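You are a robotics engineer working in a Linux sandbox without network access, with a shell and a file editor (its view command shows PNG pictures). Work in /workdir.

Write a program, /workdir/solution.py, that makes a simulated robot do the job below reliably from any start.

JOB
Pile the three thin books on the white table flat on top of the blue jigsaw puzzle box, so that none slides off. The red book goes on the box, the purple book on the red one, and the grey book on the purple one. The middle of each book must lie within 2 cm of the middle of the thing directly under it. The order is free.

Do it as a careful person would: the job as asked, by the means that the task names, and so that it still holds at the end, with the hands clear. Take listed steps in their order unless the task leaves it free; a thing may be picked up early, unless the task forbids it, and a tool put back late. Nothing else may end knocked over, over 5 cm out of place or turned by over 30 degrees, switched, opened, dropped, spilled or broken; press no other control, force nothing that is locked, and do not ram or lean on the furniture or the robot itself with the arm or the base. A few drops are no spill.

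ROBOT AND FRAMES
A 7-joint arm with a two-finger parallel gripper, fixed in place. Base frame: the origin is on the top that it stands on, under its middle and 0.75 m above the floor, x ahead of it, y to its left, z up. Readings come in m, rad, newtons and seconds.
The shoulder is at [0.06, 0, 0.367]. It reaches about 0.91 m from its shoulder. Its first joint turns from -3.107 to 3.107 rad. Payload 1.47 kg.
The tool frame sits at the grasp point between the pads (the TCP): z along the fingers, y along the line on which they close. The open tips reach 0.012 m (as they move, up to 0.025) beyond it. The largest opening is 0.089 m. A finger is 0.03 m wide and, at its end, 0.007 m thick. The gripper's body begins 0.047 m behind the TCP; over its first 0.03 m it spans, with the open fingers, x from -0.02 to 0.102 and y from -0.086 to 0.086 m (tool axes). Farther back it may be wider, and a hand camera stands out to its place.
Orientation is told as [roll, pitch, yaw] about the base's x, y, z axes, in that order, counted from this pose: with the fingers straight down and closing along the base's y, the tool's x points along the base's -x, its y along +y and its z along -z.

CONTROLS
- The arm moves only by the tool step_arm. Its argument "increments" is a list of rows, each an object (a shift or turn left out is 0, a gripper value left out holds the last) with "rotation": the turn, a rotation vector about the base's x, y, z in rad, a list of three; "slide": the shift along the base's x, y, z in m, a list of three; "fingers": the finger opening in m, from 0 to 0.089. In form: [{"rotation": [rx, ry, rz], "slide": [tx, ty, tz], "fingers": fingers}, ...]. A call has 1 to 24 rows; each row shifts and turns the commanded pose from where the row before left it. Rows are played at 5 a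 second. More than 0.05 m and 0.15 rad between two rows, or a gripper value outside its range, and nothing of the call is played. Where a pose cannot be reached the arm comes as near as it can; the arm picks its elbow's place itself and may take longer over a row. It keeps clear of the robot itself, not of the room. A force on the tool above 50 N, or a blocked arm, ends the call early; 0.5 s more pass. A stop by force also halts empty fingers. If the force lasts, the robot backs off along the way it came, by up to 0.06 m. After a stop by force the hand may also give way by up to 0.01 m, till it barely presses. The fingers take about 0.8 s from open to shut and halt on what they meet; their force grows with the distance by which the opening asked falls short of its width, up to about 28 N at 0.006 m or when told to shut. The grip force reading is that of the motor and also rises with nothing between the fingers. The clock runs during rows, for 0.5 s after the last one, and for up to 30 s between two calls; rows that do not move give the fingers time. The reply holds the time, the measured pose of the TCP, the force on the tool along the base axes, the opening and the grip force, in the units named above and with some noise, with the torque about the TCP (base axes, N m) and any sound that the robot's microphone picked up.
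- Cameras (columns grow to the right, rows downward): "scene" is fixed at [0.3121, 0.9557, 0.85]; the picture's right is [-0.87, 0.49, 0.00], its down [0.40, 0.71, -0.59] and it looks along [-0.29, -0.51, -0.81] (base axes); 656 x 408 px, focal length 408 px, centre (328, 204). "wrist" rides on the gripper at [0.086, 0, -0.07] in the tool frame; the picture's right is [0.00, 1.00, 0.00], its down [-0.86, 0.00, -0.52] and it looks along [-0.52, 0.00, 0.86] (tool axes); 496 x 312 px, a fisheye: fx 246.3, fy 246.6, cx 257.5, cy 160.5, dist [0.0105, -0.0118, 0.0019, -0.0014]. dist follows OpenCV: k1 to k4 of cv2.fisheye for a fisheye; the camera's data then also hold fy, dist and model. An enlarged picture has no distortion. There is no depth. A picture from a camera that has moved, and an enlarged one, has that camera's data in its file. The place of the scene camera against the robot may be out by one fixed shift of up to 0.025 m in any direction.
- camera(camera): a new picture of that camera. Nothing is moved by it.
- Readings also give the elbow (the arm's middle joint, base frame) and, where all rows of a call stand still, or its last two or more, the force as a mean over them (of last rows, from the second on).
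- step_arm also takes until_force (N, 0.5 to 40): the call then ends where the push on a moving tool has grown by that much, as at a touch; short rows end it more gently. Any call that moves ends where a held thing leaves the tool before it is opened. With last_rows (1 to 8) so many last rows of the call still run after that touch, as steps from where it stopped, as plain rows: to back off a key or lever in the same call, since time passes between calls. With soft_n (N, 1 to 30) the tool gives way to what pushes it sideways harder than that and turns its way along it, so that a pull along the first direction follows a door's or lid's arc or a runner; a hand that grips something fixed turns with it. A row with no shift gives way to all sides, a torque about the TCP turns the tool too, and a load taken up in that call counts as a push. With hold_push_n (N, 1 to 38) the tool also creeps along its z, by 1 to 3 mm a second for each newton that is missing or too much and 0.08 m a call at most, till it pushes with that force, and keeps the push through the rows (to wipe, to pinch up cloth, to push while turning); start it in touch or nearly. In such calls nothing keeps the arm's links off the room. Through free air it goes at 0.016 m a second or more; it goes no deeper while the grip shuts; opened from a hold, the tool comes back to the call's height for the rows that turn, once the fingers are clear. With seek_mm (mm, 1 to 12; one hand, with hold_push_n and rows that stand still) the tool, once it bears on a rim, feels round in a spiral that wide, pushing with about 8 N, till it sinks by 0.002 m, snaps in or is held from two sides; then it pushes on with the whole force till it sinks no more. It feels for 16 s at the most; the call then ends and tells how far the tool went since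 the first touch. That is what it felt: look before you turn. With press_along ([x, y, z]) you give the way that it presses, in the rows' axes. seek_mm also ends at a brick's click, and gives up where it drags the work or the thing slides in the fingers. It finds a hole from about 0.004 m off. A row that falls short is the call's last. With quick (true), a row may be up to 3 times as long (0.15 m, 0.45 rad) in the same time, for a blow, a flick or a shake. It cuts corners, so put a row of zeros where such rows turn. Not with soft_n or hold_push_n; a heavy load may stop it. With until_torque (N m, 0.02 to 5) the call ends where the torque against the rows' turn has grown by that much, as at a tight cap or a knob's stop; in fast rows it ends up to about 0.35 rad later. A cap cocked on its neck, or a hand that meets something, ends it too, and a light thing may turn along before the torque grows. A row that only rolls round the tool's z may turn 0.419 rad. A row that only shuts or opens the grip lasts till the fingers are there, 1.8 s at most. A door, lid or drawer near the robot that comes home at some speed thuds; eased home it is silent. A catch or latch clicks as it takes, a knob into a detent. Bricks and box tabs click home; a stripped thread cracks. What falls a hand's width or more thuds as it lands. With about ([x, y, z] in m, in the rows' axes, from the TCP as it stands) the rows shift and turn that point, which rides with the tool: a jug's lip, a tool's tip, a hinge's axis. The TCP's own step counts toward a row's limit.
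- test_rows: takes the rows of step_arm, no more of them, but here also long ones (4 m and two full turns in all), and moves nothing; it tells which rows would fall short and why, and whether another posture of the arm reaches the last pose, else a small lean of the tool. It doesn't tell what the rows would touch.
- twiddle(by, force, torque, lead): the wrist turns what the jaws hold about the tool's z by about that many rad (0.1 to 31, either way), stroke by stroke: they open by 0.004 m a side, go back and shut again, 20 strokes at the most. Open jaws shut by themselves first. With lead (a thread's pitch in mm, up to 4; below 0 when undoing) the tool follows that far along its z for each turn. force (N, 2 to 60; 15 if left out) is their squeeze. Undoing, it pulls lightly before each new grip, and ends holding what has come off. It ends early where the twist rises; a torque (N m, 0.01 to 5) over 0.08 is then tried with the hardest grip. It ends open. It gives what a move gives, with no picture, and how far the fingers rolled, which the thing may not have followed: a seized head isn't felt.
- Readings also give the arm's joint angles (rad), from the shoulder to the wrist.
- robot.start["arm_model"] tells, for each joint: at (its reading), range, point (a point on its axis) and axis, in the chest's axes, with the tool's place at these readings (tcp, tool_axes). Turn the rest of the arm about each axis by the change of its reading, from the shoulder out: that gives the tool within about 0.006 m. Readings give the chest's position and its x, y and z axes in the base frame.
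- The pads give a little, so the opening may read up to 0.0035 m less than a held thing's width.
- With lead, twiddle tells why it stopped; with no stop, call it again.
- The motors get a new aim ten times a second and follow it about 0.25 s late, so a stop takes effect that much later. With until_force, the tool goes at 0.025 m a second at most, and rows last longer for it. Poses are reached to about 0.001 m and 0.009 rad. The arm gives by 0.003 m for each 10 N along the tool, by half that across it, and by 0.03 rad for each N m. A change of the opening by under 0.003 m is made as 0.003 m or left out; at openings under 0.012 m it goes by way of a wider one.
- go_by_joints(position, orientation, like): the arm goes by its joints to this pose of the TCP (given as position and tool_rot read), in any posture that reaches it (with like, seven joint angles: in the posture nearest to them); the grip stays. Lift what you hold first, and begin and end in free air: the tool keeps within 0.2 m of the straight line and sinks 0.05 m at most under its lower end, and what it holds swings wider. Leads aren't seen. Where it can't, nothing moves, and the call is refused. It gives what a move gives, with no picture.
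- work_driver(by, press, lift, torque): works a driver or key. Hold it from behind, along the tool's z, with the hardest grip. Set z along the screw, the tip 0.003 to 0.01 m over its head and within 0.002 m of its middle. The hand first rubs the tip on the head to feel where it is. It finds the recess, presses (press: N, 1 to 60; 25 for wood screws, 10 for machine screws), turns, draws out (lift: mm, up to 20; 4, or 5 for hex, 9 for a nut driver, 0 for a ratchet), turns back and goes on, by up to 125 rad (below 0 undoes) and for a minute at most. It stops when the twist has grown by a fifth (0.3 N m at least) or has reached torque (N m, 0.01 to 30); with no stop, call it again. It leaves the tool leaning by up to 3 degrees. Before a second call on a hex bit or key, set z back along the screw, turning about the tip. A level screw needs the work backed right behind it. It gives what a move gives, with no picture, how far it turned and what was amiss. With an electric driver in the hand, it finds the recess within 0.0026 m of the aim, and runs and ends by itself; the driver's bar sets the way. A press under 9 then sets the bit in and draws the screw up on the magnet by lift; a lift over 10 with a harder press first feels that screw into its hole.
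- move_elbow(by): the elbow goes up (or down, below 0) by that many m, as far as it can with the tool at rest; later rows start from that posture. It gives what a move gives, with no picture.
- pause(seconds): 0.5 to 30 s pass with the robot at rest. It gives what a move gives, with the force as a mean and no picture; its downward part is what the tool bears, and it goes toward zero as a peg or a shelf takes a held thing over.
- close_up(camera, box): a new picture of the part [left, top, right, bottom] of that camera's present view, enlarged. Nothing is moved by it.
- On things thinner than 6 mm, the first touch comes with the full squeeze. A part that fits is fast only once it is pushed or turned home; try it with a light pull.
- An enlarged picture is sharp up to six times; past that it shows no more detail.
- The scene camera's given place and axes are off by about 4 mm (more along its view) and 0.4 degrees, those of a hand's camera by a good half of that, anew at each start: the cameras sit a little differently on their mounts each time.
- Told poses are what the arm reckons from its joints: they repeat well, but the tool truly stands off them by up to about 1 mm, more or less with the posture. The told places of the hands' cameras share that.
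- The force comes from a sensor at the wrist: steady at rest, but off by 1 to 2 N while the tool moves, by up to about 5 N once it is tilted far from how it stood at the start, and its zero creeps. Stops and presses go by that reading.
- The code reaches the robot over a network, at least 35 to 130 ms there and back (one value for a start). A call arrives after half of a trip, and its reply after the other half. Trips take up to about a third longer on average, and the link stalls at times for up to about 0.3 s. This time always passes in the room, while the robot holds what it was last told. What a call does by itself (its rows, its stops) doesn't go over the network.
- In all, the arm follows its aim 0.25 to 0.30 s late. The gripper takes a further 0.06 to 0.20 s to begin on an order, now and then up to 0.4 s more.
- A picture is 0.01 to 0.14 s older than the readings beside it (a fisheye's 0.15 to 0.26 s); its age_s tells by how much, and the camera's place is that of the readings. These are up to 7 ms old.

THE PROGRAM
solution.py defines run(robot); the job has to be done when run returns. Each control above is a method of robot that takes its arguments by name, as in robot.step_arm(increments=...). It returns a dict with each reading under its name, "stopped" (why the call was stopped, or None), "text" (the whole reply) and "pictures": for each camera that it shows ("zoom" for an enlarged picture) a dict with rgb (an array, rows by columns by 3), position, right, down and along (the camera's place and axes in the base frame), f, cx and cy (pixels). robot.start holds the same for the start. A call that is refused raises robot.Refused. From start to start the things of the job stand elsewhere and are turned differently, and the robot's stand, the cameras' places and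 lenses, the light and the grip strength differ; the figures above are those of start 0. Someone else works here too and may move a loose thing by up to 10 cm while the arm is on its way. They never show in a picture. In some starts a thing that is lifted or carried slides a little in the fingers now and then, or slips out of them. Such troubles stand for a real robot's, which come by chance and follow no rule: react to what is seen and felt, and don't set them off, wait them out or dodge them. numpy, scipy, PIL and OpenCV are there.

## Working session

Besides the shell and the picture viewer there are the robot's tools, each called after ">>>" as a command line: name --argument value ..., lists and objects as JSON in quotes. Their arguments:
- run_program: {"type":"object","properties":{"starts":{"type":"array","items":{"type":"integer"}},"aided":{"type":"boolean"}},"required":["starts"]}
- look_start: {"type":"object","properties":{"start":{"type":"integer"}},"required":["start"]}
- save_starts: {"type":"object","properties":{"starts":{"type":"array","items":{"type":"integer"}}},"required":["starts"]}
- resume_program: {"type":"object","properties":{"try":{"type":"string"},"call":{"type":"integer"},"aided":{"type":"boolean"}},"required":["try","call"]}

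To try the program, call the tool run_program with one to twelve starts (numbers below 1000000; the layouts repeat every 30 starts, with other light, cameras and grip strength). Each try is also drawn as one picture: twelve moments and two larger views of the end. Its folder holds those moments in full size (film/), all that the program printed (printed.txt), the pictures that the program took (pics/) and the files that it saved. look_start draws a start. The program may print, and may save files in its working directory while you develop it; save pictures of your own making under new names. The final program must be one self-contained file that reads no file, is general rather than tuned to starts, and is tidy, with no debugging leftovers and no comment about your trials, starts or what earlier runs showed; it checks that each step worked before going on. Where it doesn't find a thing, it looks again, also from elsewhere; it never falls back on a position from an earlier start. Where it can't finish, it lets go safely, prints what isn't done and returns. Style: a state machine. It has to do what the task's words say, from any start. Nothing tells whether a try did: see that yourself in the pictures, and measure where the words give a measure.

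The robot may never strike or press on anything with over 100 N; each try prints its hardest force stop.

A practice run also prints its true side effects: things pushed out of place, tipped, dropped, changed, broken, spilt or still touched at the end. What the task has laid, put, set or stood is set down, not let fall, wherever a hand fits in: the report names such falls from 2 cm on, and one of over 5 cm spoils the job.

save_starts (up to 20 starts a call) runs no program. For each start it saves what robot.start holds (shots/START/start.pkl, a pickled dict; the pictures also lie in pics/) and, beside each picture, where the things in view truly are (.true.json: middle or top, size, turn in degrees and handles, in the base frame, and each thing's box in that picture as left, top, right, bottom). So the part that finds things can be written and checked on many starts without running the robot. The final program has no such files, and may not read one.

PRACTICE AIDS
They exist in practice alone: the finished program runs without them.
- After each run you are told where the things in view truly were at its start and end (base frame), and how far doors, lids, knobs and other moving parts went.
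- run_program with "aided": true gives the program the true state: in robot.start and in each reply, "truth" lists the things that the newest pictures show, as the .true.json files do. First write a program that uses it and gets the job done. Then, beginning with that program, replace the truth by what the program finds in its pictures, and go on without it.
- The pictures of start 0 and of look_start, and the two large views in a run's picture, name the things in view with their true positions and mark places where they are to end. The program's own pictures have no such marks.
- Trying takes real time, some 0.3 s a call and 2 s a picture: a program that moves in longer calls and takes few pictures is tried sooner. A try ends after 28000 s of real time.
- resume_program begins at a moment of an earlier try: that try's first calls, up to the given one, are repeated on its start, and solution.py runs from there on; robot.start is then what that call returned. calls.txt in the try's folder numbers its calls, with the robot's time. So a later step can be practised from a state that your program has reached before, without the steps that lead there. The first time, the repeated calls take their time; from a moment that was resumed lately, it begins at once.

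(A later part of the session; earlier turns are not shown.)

```bash
cd /workdir; cat src/30_vision.py; cat dev/data.py dev/log.py dev/sum.sh dev/build.sh
```

```text
# ---------------------------------------------------------------- vision


def balanced(rgb):
    """The log colours of a picture, less its cast: most of what is pale in it is the white table."""
    image = np.log(cv2.GaussianBlur(np.asarray(rgb, np.float32), (0, 0), 0.6) + 6)
    samples = image[::4, ::4]
    tints = samples - samples[..., 1:2]
    pale = (np.linalg.norm(tints, axis=-1) < 0.28) & (samples[..., 1] > np.log(55))
    return image - np.median(tints[pale], axis=0) if pale.mean() > 0.05 else image


class View:
    """A picture, with its camera (shifted along its own axes) and the parts of the robot that stand in the way."""

    def __init__(self, picture, reading, shift):
        self.axes = np.array([picture["right"], picture["down"], picture["along"]], float).T
        self.eye = picture["position"] + self.axes @ shift
        self.focal = np.array([picture["f"], picture.get("fy", picture["f"])])
        self.middle = np.array([picture["cx"], picture["cy"]]) - 0.5
        self.fisheye = picture.get("dist") if picture.get("model") == "fisheye" else None
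        self.image = balanced(picture["rgb"])
        q = np.array(reading["joint angles"])
        hand = placed_balls(*forward(q)["tool"], hand_balls(reading["gripper_width"]))
        parts = (([SHOULDER], [0.14]), link_balls(q), hand)
        centres, radii = (np.concatenate(column) for column in zip(*parts))
        radii = np.maximum(radii + 0.002, 0.01)
        apart = np.linalg.norm(centres - self.eye, axis=1) > radii + 0.025
        self.balls = centres[apart] - self.eye, radii[apart]

    def project(self, points):
        """Pixels of the points, and whether they lie in the picture."""
        d = (points - self.eye) @ self.axes
        off_axis = np.arctan2(np.hypot(d[..., 0], d[..., 1]), d[..., 2])
        if self.fisheye is None:
            plane = d[..., :2] / np.maximum(d[..., 2:], 1e-6)
        else:
            radius = off_axis * np.polyval([*self.fisheye[::-1], 1], off_axis ** 2)
            plane = d[..., :2] * (radius / (np.hypot(d[..., 0], d[..., 1]) + 1e-9))[..., None]
        pixels = self.middle + self.focal * plane
        inside = (pixels > 1).all(-1) & (pixels < np.array(self.image.shape[1::-1]) - 2).all(-1)
        return pixels, inside & (off_axis < 0.98)

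    def colours(self, points):
        """Log colours at the points, which come in two or more dimensions."""
        pixels = np.clip(self.project(points)[0], -9, 9999).astype(np.float32)
        rows = pixels.reshape(-1, pixels.shape[-2], 2)
        colours = cv2.remap(self.image, rows, None, cv2.INTER_LINEAR, borderMode=cv2.BORDER_REPLICATE)
        return colours.reshape(points.shape)

    def sees(self, points, blocks, grow=0.002):
        seen = self.project(points)[1]
        rays = (points[seen] - self.eye).astype(np.float32)
        length = np.linalg.norm(rays, axis=1, keepdims=True)
        centres, radii = self.balls
        along = (rays / length) @ centres.T.astype(np.float32)
        hidden = ((along > np.sqrt((centres ** 2).sum(1) - (radii + grow) ** 2)) & (along < length)).any(1)
        for block in blocks:
            hidden |= block.hides(self.eye, points[seen], np.array([grow, grow, -0.002]))
        seen[seen] = ~hidden
        return seen


def ramp(value, low, high):
    return np.clip((value - low) / (high - low), 0, 1)


def likeness(colours, colour):
    """How well log colours match (hue, hue tolerance, least saturation), from 0 to 1; None is grey."""
    red, blue = colours[..., 0] - colours[..., 1], colours[..., 2] - colours[..., 1]
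    saturation = np.hypot(red, blue)
    if colour is None:
        return ramp(saturation, 0.27, 0.17) * ramp(colours[..., 1], np.log(40), np.log(60))
    hue, tolerance, least = colour
    off = np.abs(wrap(np.degrees(np.arctan2(blue, red)) - hue, 360))
    return ramp(off, tolerance * 1.2, tolerance * 0.8) * ramp(saturation, least * 0.7, least * 1.3)


def edge_strength(view, points, normal, shifts):
    """Step in colour across short pieces of an edge (pieces by samples by 3), for each shift along its normal.

    Returns the step, from 0 to 1, and the log colours on the inner and on the outer side.
    """
    ends = view.project(points[:, [0, -1]])[0]
    run = ends[:, 1] - ends[:, 0]
    across = view.project(points[:, 0] + 0.001 * normal)[0] - ends[:, 0]
    per_mm = np.abs(run[:, 0] * across[:, 1] - run[:, 1] * across[:, 0]) / np.linalg.norm(run, axis=1)
    pixel = np.clip(0.001 / (per_mm + 1e-6), 0.0008, 0.006)

    def beside(pixels):
        offsets = shifts + pixels * pixel[:, None]
        return view.colours(points[:, None] + offsets[..., None, None] * normal).mean(2)

    step = np.linalg.norm(beside(1) - beside(-1), axis=-1)
    per_pixel = pixel.mean() / (shifts[1] - shifts[0])
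    step -= grey_opening(step, (1, 1 + 2 * int(4 * per_pixel)))  # the soft rims of shadows don't count
    return step / (maximum_filter(step, (1, 1 + 2 * int(2.5 * per_pixel))) + 0.07), beside(-2.8), beside(2.8)


def outline_pieces(thing, view, blocks, shifts):
    """The visible pieces of a thing's level edges: (axis, sign, place along the edge, is top, strengths)."""
    pieces = []
    for axis, sign in itertools.product((0, 1), (1, -1)):
        normal, along = sign * thing.axes[:, axis], thing.axes[:, 1 - axis]
        count = round(thing.half[1 - axis] / 0.011)
        places = np.linspace(-1, 1, count * 7).reshape(count, 7) * (thing.half[1 - axis] - 0.008)
        beyond = sign * thing.local(view.eye)[axis] - thing.half[axis]
        for level in (1, -1) if beyond > 0.04 else (1,):
            middle = thing.centre + normal * thing.half[axis] + level * thing.half[2] * thing.axes[:, 2]
            points = middle + places[..., None] * along
            seen = view.sees(points + 0.003 * UP, blocks).all(1)
            if seen.any():
                strengths, inner, outer = edge_strength(view, points[seen], normal, shifts)
                like = likeness(inner, thing.colour)
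                strengths = strengths * (like if level == 1 else 0.6)
                if thing.colour and (level == -1 or beyond < -0.02):
                    strengths = strengths * (1 - 0.7 * likeness(outer, thing.colour))
                pieces += [(axis, sign, p, level == 1, s) for p, s in zip(places[seen].mean(1), strengths)]
    return pieces


def refine(thing, views, blocks, span=0.015):
    """Shift and turn a thing in its plane until its edges match the views; returns it and a score from 0 to 1."""
    for reach in (span, min(span, 0.008), 0.004):
        shifts = np.arange(-reach - 0.012, reach + 0.0121, 0.0005)
        pieces = [piece for view in views for piece in outline_pieces(thing, view, blocks, shifts)]
        if len({piece[0] for piece in pieces}) < 2:
            return thing, 0.0
        axis, sign, place, is_top, strengths = (np.array(column) for column in zip(*pieces))
        moves = np.arange(-reach, reach + 1e-6, 0.0005)
        turns = np.linspace(-1, 1, 41) * min(7 * reach, 0.25)
        grows = np.array([-0.002, -0.001, 0, 0.001])  # a thing may look a little smaller or larger than it is
        swing = np.where(axis == 0, -place, place)
        offsets = sign[:, None, None] * (moves + swing[:, None, None] * turns[:, None])
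        index = np.rint((offsets + grows[:, None, None, None] - shifts[0]) / 0.0005).astype(int)
        fit = gaussian_filter1d(strengths, 1.0, axis=1)[np.arange(len(pieces))[:, None, None],
                                                        np.clip(index, 0, len(shifts) - 1)]
        sums = [sum(np.sqrt(1 + fit[:, (axis == a) & (sign == s)].sum(1)) for s in (1, -1)) for a in (0, 1)]
        totals = sums[0].max(-1) + sums[1].max(-1) - 2e4 * grows[:, None] ** 2
        grow, turn = np.unravel_index(totals.argmax(), totals.shape)
        best = np.array([total[grow, turn].argmax() for total in sums])
        thing = thing.posed(thing.centre + thing.axes[:, :2] @ moves[best], thing.axes @ rot(2, turns[turn]))
    matched = ramp(fit[grow, np.arange(len(pieces)), turn, best[axis]], 0.15, 0.45)
    least = min(matched[is_top & (axis == a)].sum() for a in (0, 1))
    edges = matched[is_top].sum() / (is_top.sum() + 2) * ramp(least, 0.5, 3)
    return thing, float(edges * face_match(thing, views, blocks))


def face_match(thing, views, blocks):
    """The share of a thing's visible top that is plain and of its colour."""
    steps = np.linspace(-0.85, 0.85, 13)
    points = thing.grid(steps, steps, [1])
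    patches = points[:, None] + np.array([[-1, -1], [-1, 1], [1, -1], [1, 1]]) @ thing.axes[:, :2].T * 0.004
    shares = []
    for view in views:
        colours = view.colours(patches)[view.sees(points, blocks)]
        plain = ramp(np.ptp(colours.mean(2), axis=1), 0.3, 0.15)
        shares += list(plain * likeness(colours.mean(1), thing.colour))
    return sum(shares) / max(len(shares), 20)


def stray_area(thing, view, blocks, harmless=()):
    """How much of a thing's top, as far as it should show, has another colour that no harmless view shows too."""
    cell = 0.005
    points = thing.grid(*(np.arange(0.008 - half, half - 0.007, cell) / half for half in thing.half[:2]), [1])

    def wrong(view):
        return likeness(view.colours(points[None])[0], thing.colour) < 0.2

    stray = view.sees(points, blocks, 0.012) & wrong(view)
    for other in harmless:
        stray &= ~(other.sees(points, blocks) & wrong(other))
    return stray.sum() * cell ** 2


def top_view(view, centre, radius, height, blocks, cell):
    """A level plane as seen from above: its points, log colours and which of them the view shows."""
    steps = np.arange(-round(radius / cell), round(radius / cell) + 1) * cell
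    x, y = np.meshgrid(centre[0] + steps, centre[1] + steps)
    points = np.stack([x, y, np.full_like(x, height)], -1)
    return points, view.colours(points), view.sees(points, blocks)


def guesses(thing, view, blocks, centre, radius, allowed):
    """The likeliest poses of a thing at its present height, within a radius of a centre."""
    cell = 0.005
    points, colours, seen = top_view(view, centre, radius + 0.18, thing.top, blocks, cell)
    size, half = len(points), np.rint(thing.half[:2] / cell).astype(int)
    layers = np.dstack([colours, likeness(colours, thing.colour) * seen]).astype(np.float32)
    seen = cv2.erode(seen.astype(np.float32), np.ones((3, 3)))
    scores, yaws = np.zeros((size, size), np.float32), np.zeros((size, size))
    for degrees in range(0, 180, 4):
        warp = cv2.getRotationMatrix2D(((size - 1) / 2,) * 2, degrees, 1)
        view_layers, valid = (cv2.warpAffine(layer, warp, (size, size)) for layer in (layers, seen))
        colours, like = view_layers[..., :3], view_layers[..., 3]
        strength, weight = 0, 2.0
        for axis in (0, 1):
            third = 2 * half[1 - axis] // 3
            piece = (1, third) if axis == 0 else (third, 1)
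            step = cv2.blur(np.roll(colours, 1, 1 - axis) - np.roll(colours, -1, 1 - axis), piece)
            step = np.sqrt(np.einsum("ijk,ijk->ij", step, step))
            shown, inner = cv2.blur(valid, piece) > 0.9, cv2.blur(like, piece)
            for sign in (1, -1):
                cue = step / (step + 0.1) * shown * np.roll(inner, 2 * sign, 1 - axis)
                for place in (-third, 0, third):
                    shift = ((-sign * half[axis], place), (1 - axis, axis))
                    strength = strength + np.roll(cue, *shift)
                    weight = weight + np.roll(shown, *shift)
        face = tuple(int(h) for h in 2 * half - 3)
        rough = np.abs(cv2.Laplacian(colours[..., 1], -1, ksize=3)) > 0.6
        filled = cv2.blur(like * ~rough, face) / np.maximum(cv2.blur(valid, face), 0.3)
        score = cv2.warpAffine((strength / weight * np.minimum(filled, 1) ** 2).astype(np.float32), warp,
                               (size, size), flags=cv2.INTER_LINEAR | cv2.WARP_INVERSE_MAP)
        yaws[score > scores] = np.radians(degrees)
        scores = np.maximum(scores, score)
    near = np.hypot(points[..., 0] - centre[0], points[..., 1] - centre[1]) < radius
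    peaks = np.argwhere(near & allowed(points) & (scores > 0.08) & (scores == maximum_filter(scores, 7)))
    peaks = sorted(map(tuple, peaks), key=lambda peak: -scores[peak])[:5]
    return [thing.lying(points[peak], thing.yaw + wrap(yaws[peak] - thing.yaw, np.pi), thing.bottom) for peak in peaks]


def by_colour(thing, view, blocks):
    """Where a partly covered thing is by the patches of its colour, seen from above; it stays if they allow."""
    cell = 0.003
    points, colours, seen = top_view(view, thing.centre, 0.3, thing.top, blocks, cell)
    size, face = len(points), tuple(int(n) for n in 2 * np.floor(thing.half[:2] / cell) - 1)
    evidence = np.float32(2 * likeness(colours, thing.colour) - 1) * cv2.erode(np.uint8(seen), np.ones((3, 3)))
    away = np.linalg.norm((points - thing.centre) * LEVEL, axis=-1)
    best = (-np.inf, thing)
    for turn in np.radians(range(-90, 90, 2)):
        warp = cv2.getRotationMatrix2D(((size - 1) / 2,) * 2, np.degrees(thing.yaw + turn), 1)
        area = cv2.boxFilter(cv2.warpAffine(evidence, warp, (size, size)), -1, face, normalize=False) * cell ** 2
        area = cv2.warpAffine(area, warp, (size, size), flags=cv2.INTER_LINEAR | cv2.WARP_INVERSE_MAP)
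        change = away + 0.08 * abs(turn)
        gain = np.where(away < 0.13, area - 0.008 * change - 0.0003 * (change > 0.001), -np.inf)
        if gain.max() > best[0]:
            best = (gain.max(), thing.lying(points.reshape(-1, 3)[gain.argmax()], thing.yaw + turn, thing.bottom))
    return best[1]


def rough_edge(views, things):
    """The straight line with the table and the things inside it and the floor outside: (outward, offset) or None."""
    cell, spots, votes = 0.004, [], []
    for view in views:
        points, colours, seen = top_view(view, view.eye, 0.3, 0.0, things + STAND, cell)
        floor, table = (cv2.erode(np.float32(likeness(colours, colour) * seen), np.ones((2, 2), np.uint8))
                        for colour in (FLOOR_COLOUR, None))
        _, patches, sizes, _ = cv2.connectedComponentsWithStats(np.uint8(floor > 0.5))
        floor *= (patches > 0) & (sizes[patches, cv2.CC_STAT_AREA] * cell ** 2 > 0.005)
        vote = table * (cv2.dilate(floor, np.ones((15, 15), np.uint8)) > 0.5) - 8 * floor
        spots.append(points[np.abs(vote) > 0.1])
        votes.append(vote[np.abs(vote) > 0.1])
    spots, votes = np.concatenate(spots), np.concatenate(votes)
    inner = np.array([thing.centre for thing in things] + [SHOULDER])
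    lines = []
    for angle in np.radians(np.arange(0, 360, 0.5)):
        out = direction(angle)
        least = (inner @ out).max()
        sums, offsets = np.histogram(np.maximum(spots @ out, least), 100, (least, least + 0.2), weights=votes)
        inside = np.cumsum(sums)
        lines.append((inside.max(), out, offsets[inside.argmax() + 1]))
    _, out, offset = max(lines, key=lambda line: line[0])
    floor_area = (votes[spots @ out > offset] < 0).sum() * cell ** 2
    return (out, offset) if floor_area > 0.02 else None


def fine_edge(views, blocks, out, offset):
    """The table's edge, fitted to the pieces of it that show from nearly above: (outward, offset) or None."""
    for reach, swing in ((0.035, 0.18), (0.01, 0.03), (0.004, 0.01)):
        along, cell = np.cross(UP, out), max(reach / 35, 0.0005)
        shifts = np.arange(-1, 1, cell / (reach + 0.4 * swing + 0.02)) * (reach + 0.4 * swing + 0.02)
        places, strengths = [], []
        for view in views:
            steps = view.eye @ along + np.linspace(-0.24, 0.24, 80 * 3).reshape(80, 3)
            points = out * offset + steps[..., None] * along
            shown = view.project(points)[1].all(1)
            if shown.any() and abs(view.eye @ out - offset) < 0.15:
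                seen = view.sees(points[shown, 1:2] + shifts[:, None] * out, blocks, 0.008)
                step, inner, outer = edge_strength(view, points[shown], out, shifts)
                places += list(steps[shown].mean(1))
                strengths += list(seen * step * likeness(inner, None) * (0.2 + 0.8 * likeness(outer, FLOOR_COLOUR)))
        if not places:
            return None
        middle, places = np.mean(places), np.array(places) - np.mean(places)
        moves, turns = np.arange(-reach, reach, cell), np.linspace(-swing, swing, 61)
        index = np.rint((moves - places[:, None, None] * turns[:, None] - shifts[0]) / cell).astype(int)
        fit = gaussian_filter1d(np.array(strengths), 3, axis=1)[np.arange(len(places))[:, None, None],
                                                                np.clip(index, 0, len(shifts) - 1)]
        turn, move = np.unravel_index(fit.sum(0).argmax(), fit.shape[1:])
        on_edge = out * (offset + moves[move]) + along * middle
        out = rot(2, turns[turn]) @ out
        offset = on_edge @ out
    matched = places[fit[:, turn, move] > 0.3]
    return (out, offset) if len(matched) > 8 and np.std(matched) > 0.07 else None


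def camera_shift(view, pairs):
    """The shift of a camera, in its axes, that brings things as it saw them to where they are known to be."""
    normal, pull = 0.003 * np.eye(3), np.zeros(3)
    for seen, known in pairs:
        ray = seen.centre - view.eye
        across = np.eye(3) - np.outer(ray, ray) / (ray @ ray)
        normal, pull = normal + across, pull + across @ (known.centre - seen.centre)
    return np.linalg.solve(normal, pull) @ view.axes


def common_shift(views, places):
    """The shift of a camera, in its axes, after which several of its views show a thing at one place, or None."""
    effects = np.array([view.axes[:2] for view in views])
    effects = np.concatenate(effects - effects.mean(0))
    spread = np.concatenate(np.mean(places, 0)[:2] - np.array(places)[:, :2])
    shift = np.linalg.solve(effects.T @ effects + np.diag([0.1, 0.1, 2.0]), effects.T @ spread)
    return shift if np.abs(effects @ shift - spread).max() < 0.005 and np.abs(shift).max() < 0.01 else None


import json,pickle,glob
for f in sorted(glob.glob('src/[1-4]*.py')): exec(compile(open(f).read(),f,'exec'))
np.set_printoptions(precision=3,suppress=True,linewidth=200)
NAMES={'box of jigsaw puzzle':BOX,'book mountain roads':BOOKS[0],'book garden stories':BOOKS[1],'book desert cooking':BOOKS[2]}
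def load(s):
    d=pickle.load(open(f'shots/{s}/start.pkl','rb'));T={}
    for t in json.load(open(f'shots/{s}/pics/000_scene.true.json'))['things']:
        if t['name'] in NAMES:
            m=NAMES[t['name']];T[m.name]=m.lying(t['centre'],np.radians(t['yaw']+(0 if m is BOX else 90)),0)
    return d,T
def overlay(rgb,v,things,col=(0,255,0),k=1,im=None):
    if im is None: im=cv2.resize(np.ascontiguousarray(rgb[:,:,::-1]),None,fx=k,fy=k,interpolation=cv2.INTER_CUBIC)
    g=np.linspace(-1,1,15)
    for t in things:
        for P in (t.grid(g,[1],[1]),t.grid(g,[-1],[1]),t.grid([1],g,[1]),t.grid([-1],g,[1])):
            px,ok=v.project(P)
            if ok.sum()>1: cv2.polylines(im,[np.rint(((px[ok]+.5)*k-.5)*16).astype(np.int32)],False,col,1,cv2.LINE_AA,4)
    return im
def sheet(ims,cols,name='dev/a.png'):
    h=max(i.shape[0] for i in ims);w=max(i.shape[1] for i in ims)
    ims=[cv2.copyMakeBorder(i,0,h-i.shape[0],0,w-i.shape[1],0) for i in ims]
    while len(ims)%cols: ims.append(ims[0]*0)
    cv2.imwrite(name,np.vstack([np.hstack(ims[i:i+cols]) for i in range(0,len(ims),cols)]))
def true_room(T):
    room=Room();room.things=dict(T);r=T['red book'];n=r.axes[:,1]*np.sign(r.axes[:,1]@(r.centre-T['jigsaw box'].centre))
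    room.set_edge(n,r.centre@n+0.05);return room
def loadview(f):
    d=pickle.load(open(f,'rb'));P=d['picture'];A=np.array([P['right'],P['down'],P['along']]).T;v=View(P,d['reading'],d['shift'] if d.get('own_axes') else (d['shift']+np.zeros(3))@A);v.rgb=d['picture']['rgb'];v.d=d
    room=Room();M={m.name:m for m in (BOX,)+BOOKS}
    room.things={k:M[k].posed(*p) for k,p in (d['things'] or {}).items()}
    if d['edge'] and d['edge'][0] is not None: room.set_edge(*d['edge'])
    return v,room
def drawedge(im,v,e,col=(0,255,255),k=1):
    out,off=e;al=np.cross(UP,out);P=out*off+al*np.linspace(-1,1,200)[:,None];px,ok=v.project(P)
    if ok.sum()>1: cv2.polylines(im,[np.rint(((px[ok]+.5)*k-.5)*16).astype(np.int32)],False,col,1,cv2.LINE_AA,4)

# ---- development logging
import pickle, time, functools
np.set_printoptions(precision=4, suppress=True, linewidth=200)
import builtins
_LOG = []
def print(*a):
    if not _LOG: _LOG.append(open('log.txt', 'w'))
    builtins.print(*a, file=_LOG[0], flush=True)
    if not str(a[0]).startswith((' ', 'STATE')): builtins.print(*a)
_call = Arm.call
TRUTH = {}
KEY = {'mou': 'red book', 'gar': 'purple book', 'des': 'grey book', 'f j': 'jigsaw box'}
JOB = []
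def _logged(self, control, **a):
    try:
        r = _call(self, control, **a)
    except Setback as e:
        print('    !', e); raise
    extra = {k: v for k, v in a.items() if k in ('until_force', 'hold_push_n', 'camera')}
    if 'increments' in a: extra['n'] = len(a['increments'])
    if 'like' in a: extra['dq'] = round(float(np.abs(np.array(a['like']) - r['joint angles']).max()), 2)
    print('    %5.1f %s %s p%s r%s F%s M%s w%.4f g%.0f q%s %s' % (r['clock'], control, extra, r['position'], r['tool_rot'], r['ft_force'], r['moment'], r['gripper_width'], r['grasp_force'], np.round(r['joint angles'], 2).tolist(), ('STOP ' + r['stopped'][:150]) if r['stopped'] else ''), *[f'SOUND {l}' for l in r['text'].split('\n') if 'sound' in l.lower() or 'thud' in l.lower() or 'heard' in l.lower()])
    return r
Arm.call = _logged
def _view(self, camera, shift):
    r = self.robot.camera(camera=camera)
    things = r.get('truth') or []
    things = things if isinstance(things, list) else things['things']
    now = {KEY[t['name'][5:8]]: t for t in things if t['name'][:2] == 'bo'}
    TRUTH.update(now)
    _view.n += 1
    print('      picture', _view.n, camera, [(k[:3], t['centre'], t['tilt']) for k, t in now.items()])
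    room = JOB[0].room if JOB else None
    pickle.dump(dict(camera=camera, picture=r['pictures'][camera], reading={k: v for k, v in self.reading.items() if k != 'pictures'}, shift=shift.copy(), own_axes=True, truth=now,
                     state=STATE[-1] if STATE else '', things=room and {k: (t.centre, t.axes) for k, t in room.things.items()}, edge=room and (room.out, room.offset)), open('view%03d.pkl' % _view.n, 'wb'))
    return View(r['pictures'][camera], self.reading, shift)
_view.n = 0
Arm.view = _view
STATE = []
def _wrap_state(name):
    f = getattr(Job, name)
    @functools.wraps(f)
    def g(self):
        if not JOB: JOB.append(self)
        STATE.append(name); t0 = time.process_time()
        print('STATE', name, self.rank)
        try:
            return f(self)
        finally:
            print('  END %s cpu %.1f' % (name, time.process_time() - t0), ' '.join('%s%s %.0f%s' % (k[:3], np.round(t.centre, 3), np.degrees(t.yaw), ' err%s' % np.round(1000 * (t.centre - TRUTH[k]['centre'])).astype(int) if k in TRUTH else '') for k, t in self.room.things.items()))
            if name == 'survey' and self.room.out is not None: print('  EDGE %.2f %.4f shift' % (np.degrees(bearing(self.room.out)), self.room.offset), self.eyes.shifts)
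    setattr(Job, name, g)
for _n in 'survey locate plan slide grasp lift carry lay centre inspect review recover put_back search slide_off let_go'.split():
    if hasattr(Job, _n): _wrap_state(_n)
_refine = refine
def refine(thing, views, blocks, span=0.015):
    fit, score = _refine(thing, views, blocks, span)
    print('        refine %s span %.3f -> %s %.1f score %.2f moved %.0f' % (thing.name[:3], span, np.round(fit.centre, 3), np.degrees(fit.yaw), score, 1000 * flat_distance(fit.centre, thing.centre)))
    return fit, score
#!/bin/bash
# compact summary of a run
for d in "$@"; do echo "== $d $(grep -v refine $d/log.txt | grep '^    [ 0-9]' | grep -v picture | tail -1 | awk '{print $1}') s"; grep '^STATE' $d/log.txt | awk '{printf "%s ", substr($2,1,4)}' ; echo; grep -v '^  ' $d/log.txt | grep -v '^STATE' | cut -c1-200; grep SOUND $d/log.txt | sed 's/ p\[.*SOUND/ /' | cut -c1-160; done
#!/bin/bash
cd /workdir
python3 - "$@" <<'PY'
import glob,re,sys
text='\n\n\n'.join(open(f).read().strip('\n') for f in sorted(glob.glob('src/*.py')))+'\n'
text=re.sub(r'\n+(# -{64} )',r'\n\n\n\1',text)
if sys.argv[1:]!=['final']: text+=''.join(open(f).read() for f in ['dev/log.py']+sys.argv[1:])
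open('solution.py','w').write(text)
PY
python3 -m py_compile solution.py
```

```bash
cd /workdir; ls runs/026_start64 | head -30; ls runs/026_start64/view*.pkl | wc -l; cut -c1-200 runs/026_start64/log.txt | sed -n 1,140p
```

```text
calls.txt
film
film.png
log.txt
pics
printed.txt
solution.py
view001.pkl
view002.pkl
view003.pkl
view004.pkl
view005.pkl
view006.pkl
view007.pkl
view008.pkl
view009.pkl
view010.pkl
view011.pkl
view012.pkl
view013.pkl
view014.pkl
view015.pkl
view016.pkl
view017.pkl
view018.pkl
view019.pkl
view020.pkl
view021.pkl
view022.pkl
view023.pkl
263
STATE survey 0
      picture 1 scene []
        refine red span 0.025 -> [0.548 0.16  0.012] -0.3 score 0.94 moved 3
      5.4 go_by_joints {'dq': 0.07} p[0.4954, 0.1428, 0.2666] r[0.0, 0.365, -2.824] F[0.2, -0.4, 0.5] M[0.05, 0.05, 0.02] w0.0889 g0 q[0.25, -0.16, 0.06, 2.54, 0.02, 0.4, -0.02] 
      6.4 pause {} p[0.4956, 0.1424, 0.2666] r[-0.002, 0.365, -2.826] F[0.2, -0.4, 0.5] M[0.05, 0.05, 0.02] w0.0889 g0 q[0.25, -0.16, 0.06, 2.54, 0.02, 0.4, -0.02] 
      picture 2 wrist []
        refine red span 0.025 -> [0.55  0.161 0.012] -0.1 score 0.94 moved 3
      7.5 go_by_joints {'dq': 0.07} p[0.4974, 0.1438, 0.2666] r[-0.002, 0.365, -2.827] F[0.1, -0.3, 0.5] M[0.03, 0.04, 0.0] w0.0889 g0 q[0.25, -0.15, 0.07, 2.53, 0.02, 0.4, -0.01] 
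      8.6 pause {} p[0.4973, 0.1439, 0.2664] r[-0.002, 0.365, -2.826] F[0.1, -0.3, 0.5] M[0.03, 0.03, 0.0] w0.0889 g0 q[0.25, -0.15, 0.07, 2.53, 0.02, 0.4, -0.01] 
      picture 3 wrist []
        refine red span 0.025 -> [0.55  0.161 0.012] 0.1 score 0.94 moved 1
     11.5 go_by_joints {'dq': 0.09} p[0.539, 0.1075, 0.2668] r[0.0, 0.366, -1.777] F[0.2, 0.0, 0.0] M[0.0, 0.03, 0.01] w0.0889 g0 q[0.21, 0.08, -0.11, 2.18, 0.49, 0.83, -1.59] 
     12.5 pause {} p[0.5388, 0.1077, 0.2666] r[0.0, 0.365, -1.778] F[0.2, -0.1, 0.1] M[0.01, 0.02, 0.0] w0.0889 g0 q[0.21, 0.08, -0.11, 2.18, 0.49, 0.83, -1.59] 
      picture 4 wrist []
        refine red span 0.025 -> [0.549 0.161 0.012] -0.2 score 0.94 moved 1
     17.1 go_by_joints {'dq': 0.05} p[0.5077, 0.1989, 0.2669] r[0.001, 0.368, 2.414] F[-0.1, 0.0, 0.5] M[0.03, 0.01, -0.01] w0.0889 g0 q[0.58, 0.07, -0.04, 2.18, -0.48, 0.83, 1.59] 
     18.2 pause {} p[0.5078, 0.1987, 0.2668] r[0.001, 0.368, 2.414] F[0.0, -0.1, 0.7] M[0.04, 0.03, -0.01] w0.0889 g0 q[0.58, 0.08, -0.04, 2.18, -0.48, 0.83, 1.59] 
      picture 5 wrist []
        refine red span 0.025 -> [0.55  0.16  0.012] -0.1 score 0.94 moved 2
      picture 6 scene []
        refine pur span 0.025 -> [0.798 0.159 0.012] -0.3 score 0.92 moved 3
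     22.7 go_by_joints {'dq': 0.01} p[0.744, 0.147, 0.2667] r[0.002, 0.365, -2.927] F[0.0, -0.3, 0.5] M[0.04, 0.03, 0.0] w0.0889 g0 q[0.16, 0.59, 0.06, 1.52, -0.06, 0.66, 0.03] 
     23.8 pause {} p[0.7436, 0.1472, 0.2667] r[0.003, 0.365, -2.929] F[0.0, -0.2, 0.5] M[0.03, 0.02, 0.0] w0.0889 g0 q[0.16, 0.59, 0.06, 1.52, -0.06, 0.66, 0.04] 
      picture 7 wrist []
        refine pur span 0.025 -> [0.799 0.16  0.012] -0.1 score 0.88 moved 2
      picture 8 scene []
     27.3 go_by_joints {'dq': 0.02} p[0.5755, 0.1712, 0.2735] r[0.014, 0.281, 2.85] F[-0.2, -0.2, 0.9] M[0.05, 0.0, 0.0] w0.0889 g0 q[0.35, 0.17, 0.02, 2.07, -0.29, 0.72, 0.87] 
     29.1 go_by_joints {'dq': 0.01} p[0.4053, 0.1317, 0.244] r[0.001, 0.366, 2.33] F[0.1, 0.0, 0.3] M[0.02, 0.03, -0.02] w0.0889 g0 q[0.51, -0.26, 0.02, 2.61, -0.52, 0.77, 1.71] 
     30.1 pause {} p[0.4057, 0.1317, 0.2439] r[0.003, 0.366, 2.332] F[0.0, 0.0, 0.6] M[0.04, 0.02, 0.0] w0.0889 g0 q[0.51, -0.26, 0.02, 2.61, -0.52, 0.78, 1.7] 
      picture 9 wrist []
     33.2 go_by_joints {'dq': 0.12} p[0.5394, 0.0823, 0.2438] r[0.0, 0.363, -2.972] F[0.1, -0.2, 0.6] M[0.03, 0.04, 0.01] w0.0889 g0 q[0.29, -0.01, -0.12, 2.46, -0.01, 0.33, 0.01] 
     34.2 pause {} p[0.5394, 0.0823, 0.2437] r[0.002, 0.363, -2.972] F[0.1, -0.2, 0.7] M[0.01, 0.05, 0.0] w0.0889 g0 q[0.29, -0.01, -0.12, 2.46, -0.01, 0.33, 0.01] 
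      picture 10 wrist []
        refine jig span 0.025 -> [ 0.54  -0.205  0.03 ] -34.1 score 0.39 moved 18
     37.4 go_by_joints {'dq': 0.11} p[0.3945, 0.2677, 0.2441] r[-0.004, 0.368, 2.657] F[0.1, -0.1, 0.7] M[0.04, 0.05, 0.0] w0.0889 g0 q[0.79, -0.07, 0.02, 2.42, -0.53, 0.75, 1.68] 
     38.5 pause {} p[0.3947, 0.2674, 0.2438] r[-0.002, 0.368, 2.658] F[0.0, -0.1, 0.6] M[0.03, 0.03, 0.0] w0.0889 g0 q[0.79, -0.07, 0.02, 2.42, -0.53, 0.75, 1.67] 
      picture 11 wrist []
     40.2 go_by_joints {'dq': 0.06} p[0.2731, 0.1428, 0.2438] r[-0.007, 0.367, 1.943] F[0.2, 0.0, 0.4] M[0.03, 0.04, -0.01] w0.0889 g0 q[0.93, -0.52, -0.08, 2.77, -0.41, 1.1, 2.29] 
     41.3 pause {} p[0.2732, 0.143, 0.2437] r[-0.003, 0.367, 1.944] F[0.0, 0.1, 0.5] M[0.02, 0.02, -0.01] w0.0889 g0 q[0.93, -0.52, -0.08, 2.77, -0.41, 1.1, 2.29] 
      picture 12 wrist []
     43.2 go_by_joints {'dq': 0.01} p[0.4233, -0.0073, 0.243] r[0.0, 0.363, 1.945] F[-0.2, 0.1, 0.5] M[0.01, -0.01, 0.0] w0.0889 g0 q[0.25, -0.28, -0.11, 2.63, -0.56, 0.79, 1.74] 
     44.3 pause {} p[0.4234, -0.0072, 0.244] r[-0.001, 0.367, 1.946] F[-0.2, 0.3, 0.3] M[-0.03, -0.02, 0.0] w0.0889 g0 q[0.25, -0.28, -0.1, 2.63, -0.56, 0.79, 1.74] 
      picture 13 wrist []
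  END survey cpu 7.8 red[0.549 0.16  0.012] -0 pur[0.799 0.16  0.012] -0
survey: the jigsaw box is not to be seen
STATE recover 0
  END recover cpu 0.0 red[0.549 0.16  0.012] -0 pur[0.799 0.16  0.012] -0
STATE survey 0
      picture 14 scene []
        refine jig span 0.025 -> [ 0.553 -0.263  0.03 ] 55.8 score 0.84 moved 4
        refine jig span 0.025 -> [ 0.576 -0.228  0.03 ] 55.8 score 0.60 moved 6
        refine jig span 0.025 -> [ 0.625 -0.215  0.03 ] -33.9 score 0.28 moved 5
        refine jig span 0.025 -> [ 0.561 -0.319  0.03 ] -35.1 score 0.27 moved 9
        refine jig span 0.025 -> [ 0.496 -0.272  0.03 ] -34.1 score 0.29 moved 2
     49.1 go_by_joints {'dq': 0.08} p[0.4775, -0.1283, 0.2687] r[0.044, 0.044, 2.791] F[-0.2, 0.1, 0.0] M[-0.01, -0.02, -0.01] w0.0889 g0 q[-0.17, -0.06, -0.11, 2.3, -0.07, 0.87, 0.12] 
     51.7 go_by_joints {'dq': 0.09} p[0.5059, -0.2924, 0.3036] r[0.002, 0.368, -2.585] F[0.1, -0.1, 0.4] M[0.01, 0.03, 0.0] w0.0889 g0 q[-0.67, 0.16, -0.04, 1.98, 0.44, 0.94, -1.52] 
     52.8 pause {} p[0.5059, -0.2919, 0.3036] r[0.0, 0.368, -2.585] F[0.1, -0.1, 0.4] M[0.01, 0.04, -0.01] w0.0889 g0 q[-0.66, 0.15, -0.04, 1.98, 0.44, 0.94, -1.51] 
      picture 15 wrist []
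        refine jig span 0.025 -> [ 0.553 -0.26   0.03 ] 55.8 score 0.95 moved 3
      picture 16 scene []
        refine gre span 0.025 -> [0.293 0.159 0.011] 0.2 score 0.61 moved 4
        refine gre span 0.025 -> [0.356 0.159 0.011] 0.6 score 0.46 moved 21
        refine gre span 0.025 -> [ 0.046 -0.287  0.011] -77.1 score 0.51 moved 6
        refine gre span 0.025 -> [0.21  0.157 0.011] 2.2 score 0.00 moved 30
        refine gre span 0.025 -> [ 0.424 -0.341  0.011] -68.9 score 0.47 moved 7
     58.4 go_by_joints {'dq': 0.0} p[0.3243, 0.1135, 0.2056] r[-0.002, 0.365, -0.97] F[-0.2, -0.2, -0.2] M[0.05, -0.03, -0.02] w0.0889 g0 q[0.08, -0.3, 0.12, 2.73, 0.46, 0.93, -2.31] 
     59.4 pause {} p[0.3243, 0.1131, 0.2056] r[-0.002, 0.366, -0.974] F[0.1, 0.1, -0.2] M[0.0, 0.02, 0.0] w0.0889 g0 q[0.08, -0.3, 0.11, 2.73, 0.47, 0.93, -2.31] 
      picture 17 wrist []
        refine gre span 0.025 -> [0.295 0.161 0.011] -0.1 score 0.88 moved 3
      picture 18 scene []
        refine red span 0.035 -> [0.548 0.159 0.012] -0.4 score 0.94 moved 2
        refine pur span 0.035 -> [0.798 0.159 0.012] -0.1 score 0.93 moved 2
        refine jig span 0.035 -> [ 0.553 -0.263  0.03 ] 55.4 score 0.73 moved 3
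        refine gre span 0.035 -> [0.293 0.159 0.011] 0.1 score 0.60 moved 3
      picture 19 scene []
        refine red span 0.008 -> [0.549 0.161 0.012] -0.1 score 0.94 moved 1
        refine pur span 0.008 -> [0.798 0.16  0.012] -0.1 score 0.93 moved 1
        refine jig span 0.008 -> [ 0.554 -0.26   0.03 ] 55.8 score 0.73 moved 1
        refine gre span 0.008 -> [0.295 0.161 0.011] 0.0 score 0.57 moved 0
  END survey cpu 9.8 red[0.549 0.16  0.012] -0 pur[0.799 0.16  0.012] -0 jig[ 0.553 -0.26   0.03 ] 56 gre[0.295 0.161 0.011] -0
  EDGE 89.97 0.2104 shift {'scene': array([-0.0001,  0.0021,  0.002 ]), 'wrist': array([0.0003, 0.001 , 0.    ])}
STATE locate 0
     66.4 go_by_joints {'dq': 0.04} p[0.5373, 0.1065, 0.2066] r[-0.003, 0.365, -1.777] F[-0.1, 0.0, 0.0] M[0.0, 0.0, -0.01] w0.0889 g0 q[0.02, 0.18, 0.09, 2.23, 0.54, 0.68, -1.67] 
     67.5 pause {} p[0.5373, 0.1065, 0.2066] r[-0.003, 0.365, -1.777] F[-0.1, 0.1, 0.0] M[-0.01, -0.01, -0.01] w0.0889 g0 q[0.02, 0.18, 0.09, 2.23, 0.54, 0.68, -1.67] 
      picture 20 wrist []
        refine red span 0.025 -> [0.549 0.161 0.012] 0.1 score 0.94 moved 1
  END locate cpu 0.4 red[0.549 0.161 0.012] 0 pur[0.799 0.16  0.012] -0 jig[ 0.553 -0.26   0.03 ] 56 gre[0.295 0.161 0.011] -0
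STATE plan 0
      picture 21 scene []
        refine gre span 0.006 -> [0.295 0.161 0.011] -0.1 score 0.60 moved 1
        refine gre span 0.025 -> [0.295 0.161 0.011] 0.2 score 0.61 moved 6
        refine gre span 0.025 -> [0.357 0.161 0.011] 0.6 score 0.46 moved 22
        refine gre span 0.025 -> [0.357 0.161 0.011] 0.6 score 0.46 moved 2
        refine gre span 0.025 -> [0.23  0.159 0.011] 1.9 score 0.00 moved 5
        refine gre span 0.025 -> [0.259 0.144 0.011] -88.9 score 0.54 moved 3
  END plan cpu 15.9 red[0.549 0.161 0.012] 0 pur[0.799 0.16  0.012] -0 jig[ 0.553 -0.26   0.03 ] 56 gre[0.295 0.161 0.011] -0
STATE slide 0
     87.1 go_by_joints {'dq': 0.01} p[0.5592, 0.155, 0.0999] r[0.0, 0.171, -2.803] F[-0.2, -0.2, 0.1] M[0.03, -0.02, 0.0] w0.0889 g0 q[0.21, 0.49, 0.08, 2.19, -0.1, 0.3, 0.03] 
     88.7 step_arm {'n': 1} p[0.5592, 0.1549, 0.0996] r[0.0, 0.171, -2.803] F[-0.2, -0.1, 0.1] M[0.01, -0.02, 0.0] w0.0000 g22 q[0.21, 0.49, 0.08, 2.19, -0.1, 0.3, 0.03] 
     92.3 step_arm {'until_force': 4, 'n': 15} p[0.5588, 0.1548, 0.0494] r[0.0, 0.171, -2.803] F[-0.8, -0.4, 2.0] M[0.01, 0.05, 0.01] w0.0000 g21 q[0.23, 0.62, 0.06, 2.16, -0.11, 0.18, 0.04] STOP stop
      picture 22 scene []
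        refine gre span 0.006 -> [0.296 0.161 0.011] -0.1 score 0.63 moved 1
        refine gre span 0.025 -> [0.296 0.161 0.011] -0.1 score 0.63 moved 1
        refine gre span 0.025 -> [0.356 0.161 0.011] 0.7 score 0.41 moved 1
        refine gre span 0.025 -> [0.258 0.145 0.011] 88.4 score 0.51 moved 4
        refine gre span 0.025 -> [0.379 0.093 0.011] 18.7 score 0.40 moved 11
        refine gre span 0.025 -> [0.246 0.14  0.011] -82.1 score 0.46 moved 12
      picture 23 wrist []
     94.6 step_arm {'hold_push_n': 13.0, 'n': 6} p[0.5631, 0.1735, 0.0496] r[0.009, 0.18, -2.808] F[-1.0, -4.8, 13.3] M[-0.1, 0.14, 0.05] w0.0000 g22 q[0.29, 0.64, 0.03, 2.13, -0.11, 0.19, 0.09] 
     95.4 step_arm {'hold_push_n': 13.0, 'n': 1} p[0.5602, 0.1803, 0.0498] r[0.004, 0.188, -2.807] F[1.6, -0.2, 11.0] M[0.02, 0.02, 0.0] w0.0000 g22 q[0.3, 0.64, 0.03, 2.14, -0.11, 0.18, 0.1] 
     96.8 step_arm {'n': 4} p[0.5543, 0.1783, 0.092] r[0.0, 0.174, -2.807] F[-0.2, -0.1, 0.0] M[0.02, -0.01, 0.0] w0.0000 g22 q[0.28, 0.51, 0.06, 2.18, -0.1, 0.28, 0.09] 
     99.7 go_by_joints {'dq': 0.01} p[0.5416, 0.1322, 0.207] r[0.0, 0.365, -1.735] F[0.0, -0.2, -0.2] M[0.04, 0.0, 0.0] w0.0000 g22 q[0.16, 0.21, -0.0, 2.2, 0.56, 0.69, -1.67] 
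    100.8 pause {} p[0.5416, 0.1322, 0.2067] r[0.0, 0.363, -1.736] F[0.0, -0.2, -0.3] M[0.04, 0.0, 0.0] w0.0000 g22 q[0.16, 0.21, -0.0, 2.2, 0.56, 0.69, -1.67] 
      picture 24 wrist []
        refine red span 0.025 -> [0.552 0.185 0.012] -6.8 score 0.92 moved 2
  END slide cpu 0.8 red[0.552 0.185 0.012] -7 pur[0.799 0.16  0.012] -0 jig[ 0.553 -0.26   0.03 ] 56 gre[0.295 0.161 0.011] -0
STATE plan 0
      picture 25 scene []
        refine gre span 0.006 -> [0.295 0.161 0.011] -0.1 score 0.50 moved 0
        refine gre span 0.025 -> [0.295 0.161 0.011] 0.2 score 0.50 moved 5
        refine gre span 0.025 -> [0.355 0.16  0.011] -5.1 score 0.44 moved 1
        refine gre span 0.025 -> [0.191 0.107 0.011] -44.9 score 0.21 moved 5
        refine gre span 0.025 -> [0.243 0.124 0.011] 37.6 score 0.15 moved 7
        refine gre span 0.025 -> [0.21  0.16  0.011] 6.1 score 0.00 moved 10
  END plan cpu 9.0 red[0.552 0.185 0.012] -7 pur[0.799 0.16  0.012] -0 jig[ 0.553 -0.26   0.03 ] 56 gre[0.295 0.161 0.011] -0
STATE grasp 0
    111.3 step_arm {'n': 1} p[0.5417, 0.1322, 0.2067] r[0.0, 0.363, -1.73] F[0.0, -0.2, -0.1] M[0.04, 0.0, 0.0] w0.0547 g0 q[0.16, 0.21, 0.0, 2.2, 0.56, 0.69, -1.68] 
    113.6 go_by_joints {'dq': 0.01} p[0.4716, 0.1988, 0.109] r[0.0, -0.566, -2.061] F[-0.3, 0.6, 0.0] M[-0.07, -0.02, 0.06] w0.0547 g0 q[0.77, 0.68, -0.22, 1.77, -0.14, 1.2, -0.44] 
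    115.8 go_by_joints {'dq': 0.0} p[0.4951, 0.3143, 0.1917] r[1.571, -0.002, -2.597] F[0.4, 0.4, 2.4] M[0.31, 0.19, -0.07] w0.0547 g0 q[1.36, 1.13, -0.42, 1.36, -0.86, 1.71, 0.81] 
    116.8 go_by_joints {'dq': 0.0} p[0.4964, 0.3142, 0.1215] r[1.573, 0.002, -2.599] F[-0.2, 0.3, 2.7] M[0.36, 0.21, 0.01] w0.0547 g0 q[1.35, 1.33, -0.44, 1.22, -0.78, 1.68, 0.84] 
    119.1 step_arm {'n': 5} p[0.4944, 0.3148, 0.0116] r[1.569, 0.0, -2.597] F[0.3, 0.5, 2.8] M[0.35, 0.22, -0.06] w0.0547 g0 q[1.25, 1.72, -0.42, 0.76, -0.73, 1.76, 0.84] 
    122.9 step_arm {'until_force': 6, 'n': 14} p[0.5304, 0.2579, 0.0114] r[1.571, 0.0, -2.597] F[0.2, 0.3, 2.7] M[0.34, 0.21, -0.04] w0.0547 g0 q[1.22, 1.59, -0.44, 1.06, -0.77, 1.58, 0.92] 
    123.9 pause {} p[0.5305, 0.2582, 0.0115] r[1.569, 0.0, -2.597] F[0.3, 0.3, 2.7] M[0.35, 0.22, -0.06] w0.0547 g0 q[1.22, 1.59, -0.44, 1.06, -0.77, 1.58, 0.92] 
      picture 26 scene []
        refine gre span 0.006 -> [0.295 0.161 0.011] 0.1 score 0.59 moved 0
        refine gre span 0.025 -> [0.295 0.161 0.011] -0.3 score 0.59 moved 0
        refine gre span 0.025 -> [0.2   0.158 0.011] 3.5 score 0.06 moved 2
        refine gre span 0.025 -> [0.356 0.159 0.011] -2.6 score 0.46 moved 22
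        refine gre span 0.025 -> [0.378 0.05  0.011] 20.7 score 0.20 moved 14
        refine gre span 0.025 -> [0.324 0.04  0.011] 26.9 score 0.05 moved 37
```

```bash
cd /workdir; grep -n "^STATE" runs/026_start64/log.txt | awk '{printf "%s ", $0}' | cut -c1-900; echo; n=$(grep -n "^STATE review" runs/026_start64/log.txt | sed -n 2p | cut -d: -f1); sed -n "$((n-22)),$((n+40))p" runs/026_start64/log.txt | cut -c1-170
```

```text
1:STATE survey 0 46:STATE recover 0 48:STATE survey 0 82:STATE locate 0 88:STATE plan 0 97:STATE slide 0 117:STATE plan 0 126:STATE grasp 0 143:STATE lift 0 147:STATE carry 0 159:STATE lay 0 180:STATE centre 0 201:STATE locate 1 208:STATE plan 1 217:STATE slide 1 238:STATE plan 1 246:STATE grasp 1 265:STATE recover 1 269:STATE review 1 289:STATE locate 1 295:STATE plan 1 304:STATE review 1 328:STATE locate 1 334:STATE plan 1 343:STATE review 1 367:STATE locate 1 373:STATE plan 1 382:STATE review 1 406:STATE locate 1 412:STATE plan 1 421:STATE review 1 444:STATE locate 1 450:STATE plan 1 459:STATE review 1 482:STATE locate 1 488:STATE plan 1 497:STATE review 1 521:STATE locate 1 527:STATE plan 1 536:STATE review 1 560:STATE locate 1 566:STATE plan 1 575:STATE review 1 598:STATE locate 1 604:STATE plan 1 613:STATE review 1 637:STATE locate 1 643:STATE plan 1 652:STATE review 1 676:STATE lo

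    265.7 go_by_joints {'dq': 0.06} p[0.4663, 0.082, 0.2447] r[-0.005, 0.368, 1.881] F[-0.6, 0.1, 0.6] M[0.03, -0.05, 0.03] w0.0547 g0 q[0.48, -0.05, -0.12, 2.38, -0.49, 
    267.3 go_by_joints {'dq': 0.03} p[0.5506, -0.2071, 0.2669] r[0.002, 0.368, 1.606] F[-0.4, 0.2, 0.2] M[0.0, -0.04, 0.03] w0.0547 g0 q[-0.3, 0.2, 0.02, 2.02, -0.48, 0.8
    268.4 pause {} p[0.5503, -0.2068, 0.2666] r[0.002, 0.366, 1.606] F[-0.5, 0.2, 0.2] M[-0.02, -0.06, 0.04] w0.0547 g0 q[-0.3, 0.2, 0.01, 2.02, -0.47, 0.86, 1.56] 
      picture 42 wrist []
        refine red span 0.025 -> [ 0.552 -0.263  0.072] -34.9 score 0.92 moved 1
        refine jig span 0.006 -> [ 0.553 -0.26   0.03 ] 55.9 score 0.90 moved 0
  END review cpu 1.3 red[ 0.552 -0.263  0.072] -35 pur[0.519 0.102 0.012] 1 jig[ 0.553 -0.26   0.03 ] 56 gre[0.297 0.161 0.011] -1
STATE locate 1
    270.6 go_by_joints {'dq': 0.05} p[0.4799, 0.1435, 0.2063] r[-0.003, 0.366, 2.314] F[-0.5, -0.3, 0.4] M[0.06, -0.04, 0.03] w0.0547 g0 q[0.3, 0.06, 0.14, 2.4, -0.6, 0.6
    271.7 pause {} p[0.4803, 0.1431, 0.2072] r[-0.003, 0.365, 2.311] F[-0.5, 0.1, 0.4] M[0.02, -0.03, 0.02] w0.0547 g0 q[0.3, 0.06, 0.14, 2.4, -0.6, 0.66, 1.74] 
      picture 43 wrist []
        refine pur span 0.025 -> [0.52  0.101 0.012] 1.5 score 0.93 moved 1
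  END locate cpu 0.4 red[ 0.552 -0.263  0.072] -35 pur[0.52  0.101 0.012] 2 jig[ 0.553 -0.26   0.03 ] 56 gre[0.297 0.161 0.011] -1
STATE plan 1
      picture 44 scene []
        refine gre span 0.006 -> [0.295 0.161 0.011] -0.1 score 0.33 moved 2
        refine gre span 0.025 -> [0.295 0.161 0.011] 0.2 score 0.32 moved 8
        refine gre span 0.025 -> [0.314 0.144 0.011] -90.3 score 0.65 moved 13
        refine gre span 0.025 -> [0.249 0.14  0.011] -83.0 score 0.37 moved 12
        refine gre span 0.025 -> [0.183 0.154 0.011] 12.4 score 0.02 moved 15
        refine gre span 0.025 -> [0.282 0.166 0.011] 0.9 score 0.51 moved 25
  END plan cpu 0.8 red[ 0.552 -0.263  0.072] -35 pur[0.52  0.101 0.012] 2 jig[ 0.553 -0.26   0.03 ] 56 gre[0.314 0.144 0.011] -90
STATE review 1
      picture 45 scene []
        refine gre span 0.006 -> [0.314 0.144 0.011] -90.3 score 0.65 moved 0
        refine gre span 0.025 -> [0.295 0.161 0.011] -179.8 score 0.27 moved 3
        refine gre span 0.025 -> [0.316 0.146 0.011] -90.3 score 0.64 moved 8
        refine gre span 0.025 -> [0.248 0.139 0.011] -81.9 score 0.38 moved 14
        refine gre span 0.025 -> [0.272 0.147 0.011] -89.0 score 0.51 moved 8
        refine gre span 0.025 -> [0.183 0.154 0.011] -167.5 score 0.00 moved 12
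    275.2 go_by_joints {'dq': 0.05} p[0.2869, 0.1931, 0.2055] r[-0.003, 0.37, 2.087] F[-0.5, 0.0, 0.3] M[0.01, -0.04, 0.02] w0.0547 g0 q[0.91, -0.27, 0.01, 2.7, -0.44, 0.
    276.3 pause {} p[0.2869, 0.1934, 0.2056] r[-0.002, 0.37, 2.087] F[-0.4, 0.1, 0.5] M[0.02, -0.03, 0.02] w0.0547 g0 q[0.91, -0.27, 0.01, 2.7, -0.44, 0.9, 2.28] 
      picture 46 wrist []
        refine gre span 0.025 -> [0.34  0.138 0.011] -89.6 score 0.28 moved 26
        refine gre span 0.025 -> [0.297 0.161 0.011] 179.6 score 0.82 moved 3
        refine gre span 0.025 -> [0.272 0.161 0.011] -179.7 score 0.19 moved 23
        refine gre span 0.025 -> [0.217 0.159 0.011] 179.6 score 0.00 moved 7
        refine gre span 0.025 -> [0.319 0.012 0.011] -179.2 score 0.27 moved 5
        refine gre span 0.025 -> [0.296 0.099 0.011] -2.8 score 0.00 moved 25
    278.4 go_by_joints {'dq': 0.03} p[0.4727, 0.0686, 0.2415] r[0.003, 0.347, 1.848] F[-0.4, 0.1, 0.3] M[0.0, -0.05, 0.03] w0.0547 g0 q[0.32, -0.03, -0.01, 2.36, -0.46, 0
    280.7 go_by_joints {'dq': 0.02} p[0.5503, -0.207, 0.2672] r[-0.003, 0.363, 1.606] F[-0.4, 0.2, 0.2] M[0.0, -0.06, 0.03] w0.0547 g0 q[-0.31, 0.2, 0.03, 2.03, -0.47, 0.
    281.8 pause {} p[0.5504, -0.2067, 0.2671] r[-0.003, 0.363, 1.606] F[-0.4, 0.1, 0.2] M[0.01, -0.05, 0.03] w0.0547 g0 q[-0.31, 0.2, 0.03, 2.03, -0.47, 0.85, 1.55] 
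      picture 47 wrist []
        refine red span 0.025 -> [ 0.552 -0.263  0.072] -34.1 score 0.93 moved 0
        refine jig span 0.006 -> [ 0.554 -0.26   0.03 ] 56.0 score 0.90 moved 1
  END review cpu 1.8 red[ 0.552 -0.263  0.072] -34 pur[0.52  0.101 0.012] 2 jig[ 0.554 -0.26   0.03 ] 56 gre[0.297 0.161 0.011] 180
STATE locate 1
    283.8 go_by_joints {'dq': 0.01} p[0.4822, 0.144, 0.2061] r[0.005, 0.37, 2.311] F[-0.2, 0.1, 0.5] M[0.02, 0.0, 0.01] w0.0547 g0 q[0.33, 0.07, 0.12, 2.38, -0.6, 0.68, 1
    284.8 pause {} p[0.4828, 0.1435, 0.2071] r[0.003, 0.367, 2.306] F[-0.3, -0.1, 0.5] M[0.04, 0.0, 0.02] w0.0547 g0 q[0.33, 0.07, 0.12, 2.38, -0.59, 0.68, 1.74] 
      picture 48 wrist []
        refine pur span 0.025 -> [0.519 0.101 0.012] 1.2 score 0.92 moved 1
  END locate cpu 0.3 red[ 0.552 -0.263  0.072] -34 pur[0.519 0.101 0.012] 1 jig[ 0.554 -0.26   0.03 ] 56 gre[0.297 0.161 0.011] 180
STATE plan 1
      picture 49 scene []
        refine gre span 0.006 -> [0.295 0.161 0.011] 179.8 score 0.31 moved 2
        refine gre span 0.025 -> [0.295 0.161 0.011] -179.8 score 0.28 moved 9
        refine gre span 0.025 -> [0.316 0.146 0.011] 89.7 score 0.65 moved 11
        refine gre span 0.025 -> [0.247 0.139 0.011] 98.1 score 0.41 moved 10
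        refine gre span 0.025 -> [0.282 0.165 0.011] -179.1 score 0.53 moved 26
        refine gre span 0.025 -> [0.207 0.158 0.011] -169.5 score 0.01 moved 11
  END plan cpu 0.6 red[ 0.552 -0.263  0.072] -34 pur[0.519 0.101 0.012] 1 jig[ 0.554 -0.26   0.03 ] 56 gre[0.316 0.146 0.011] 90
STATE review 1
      picture 50 scene []
```

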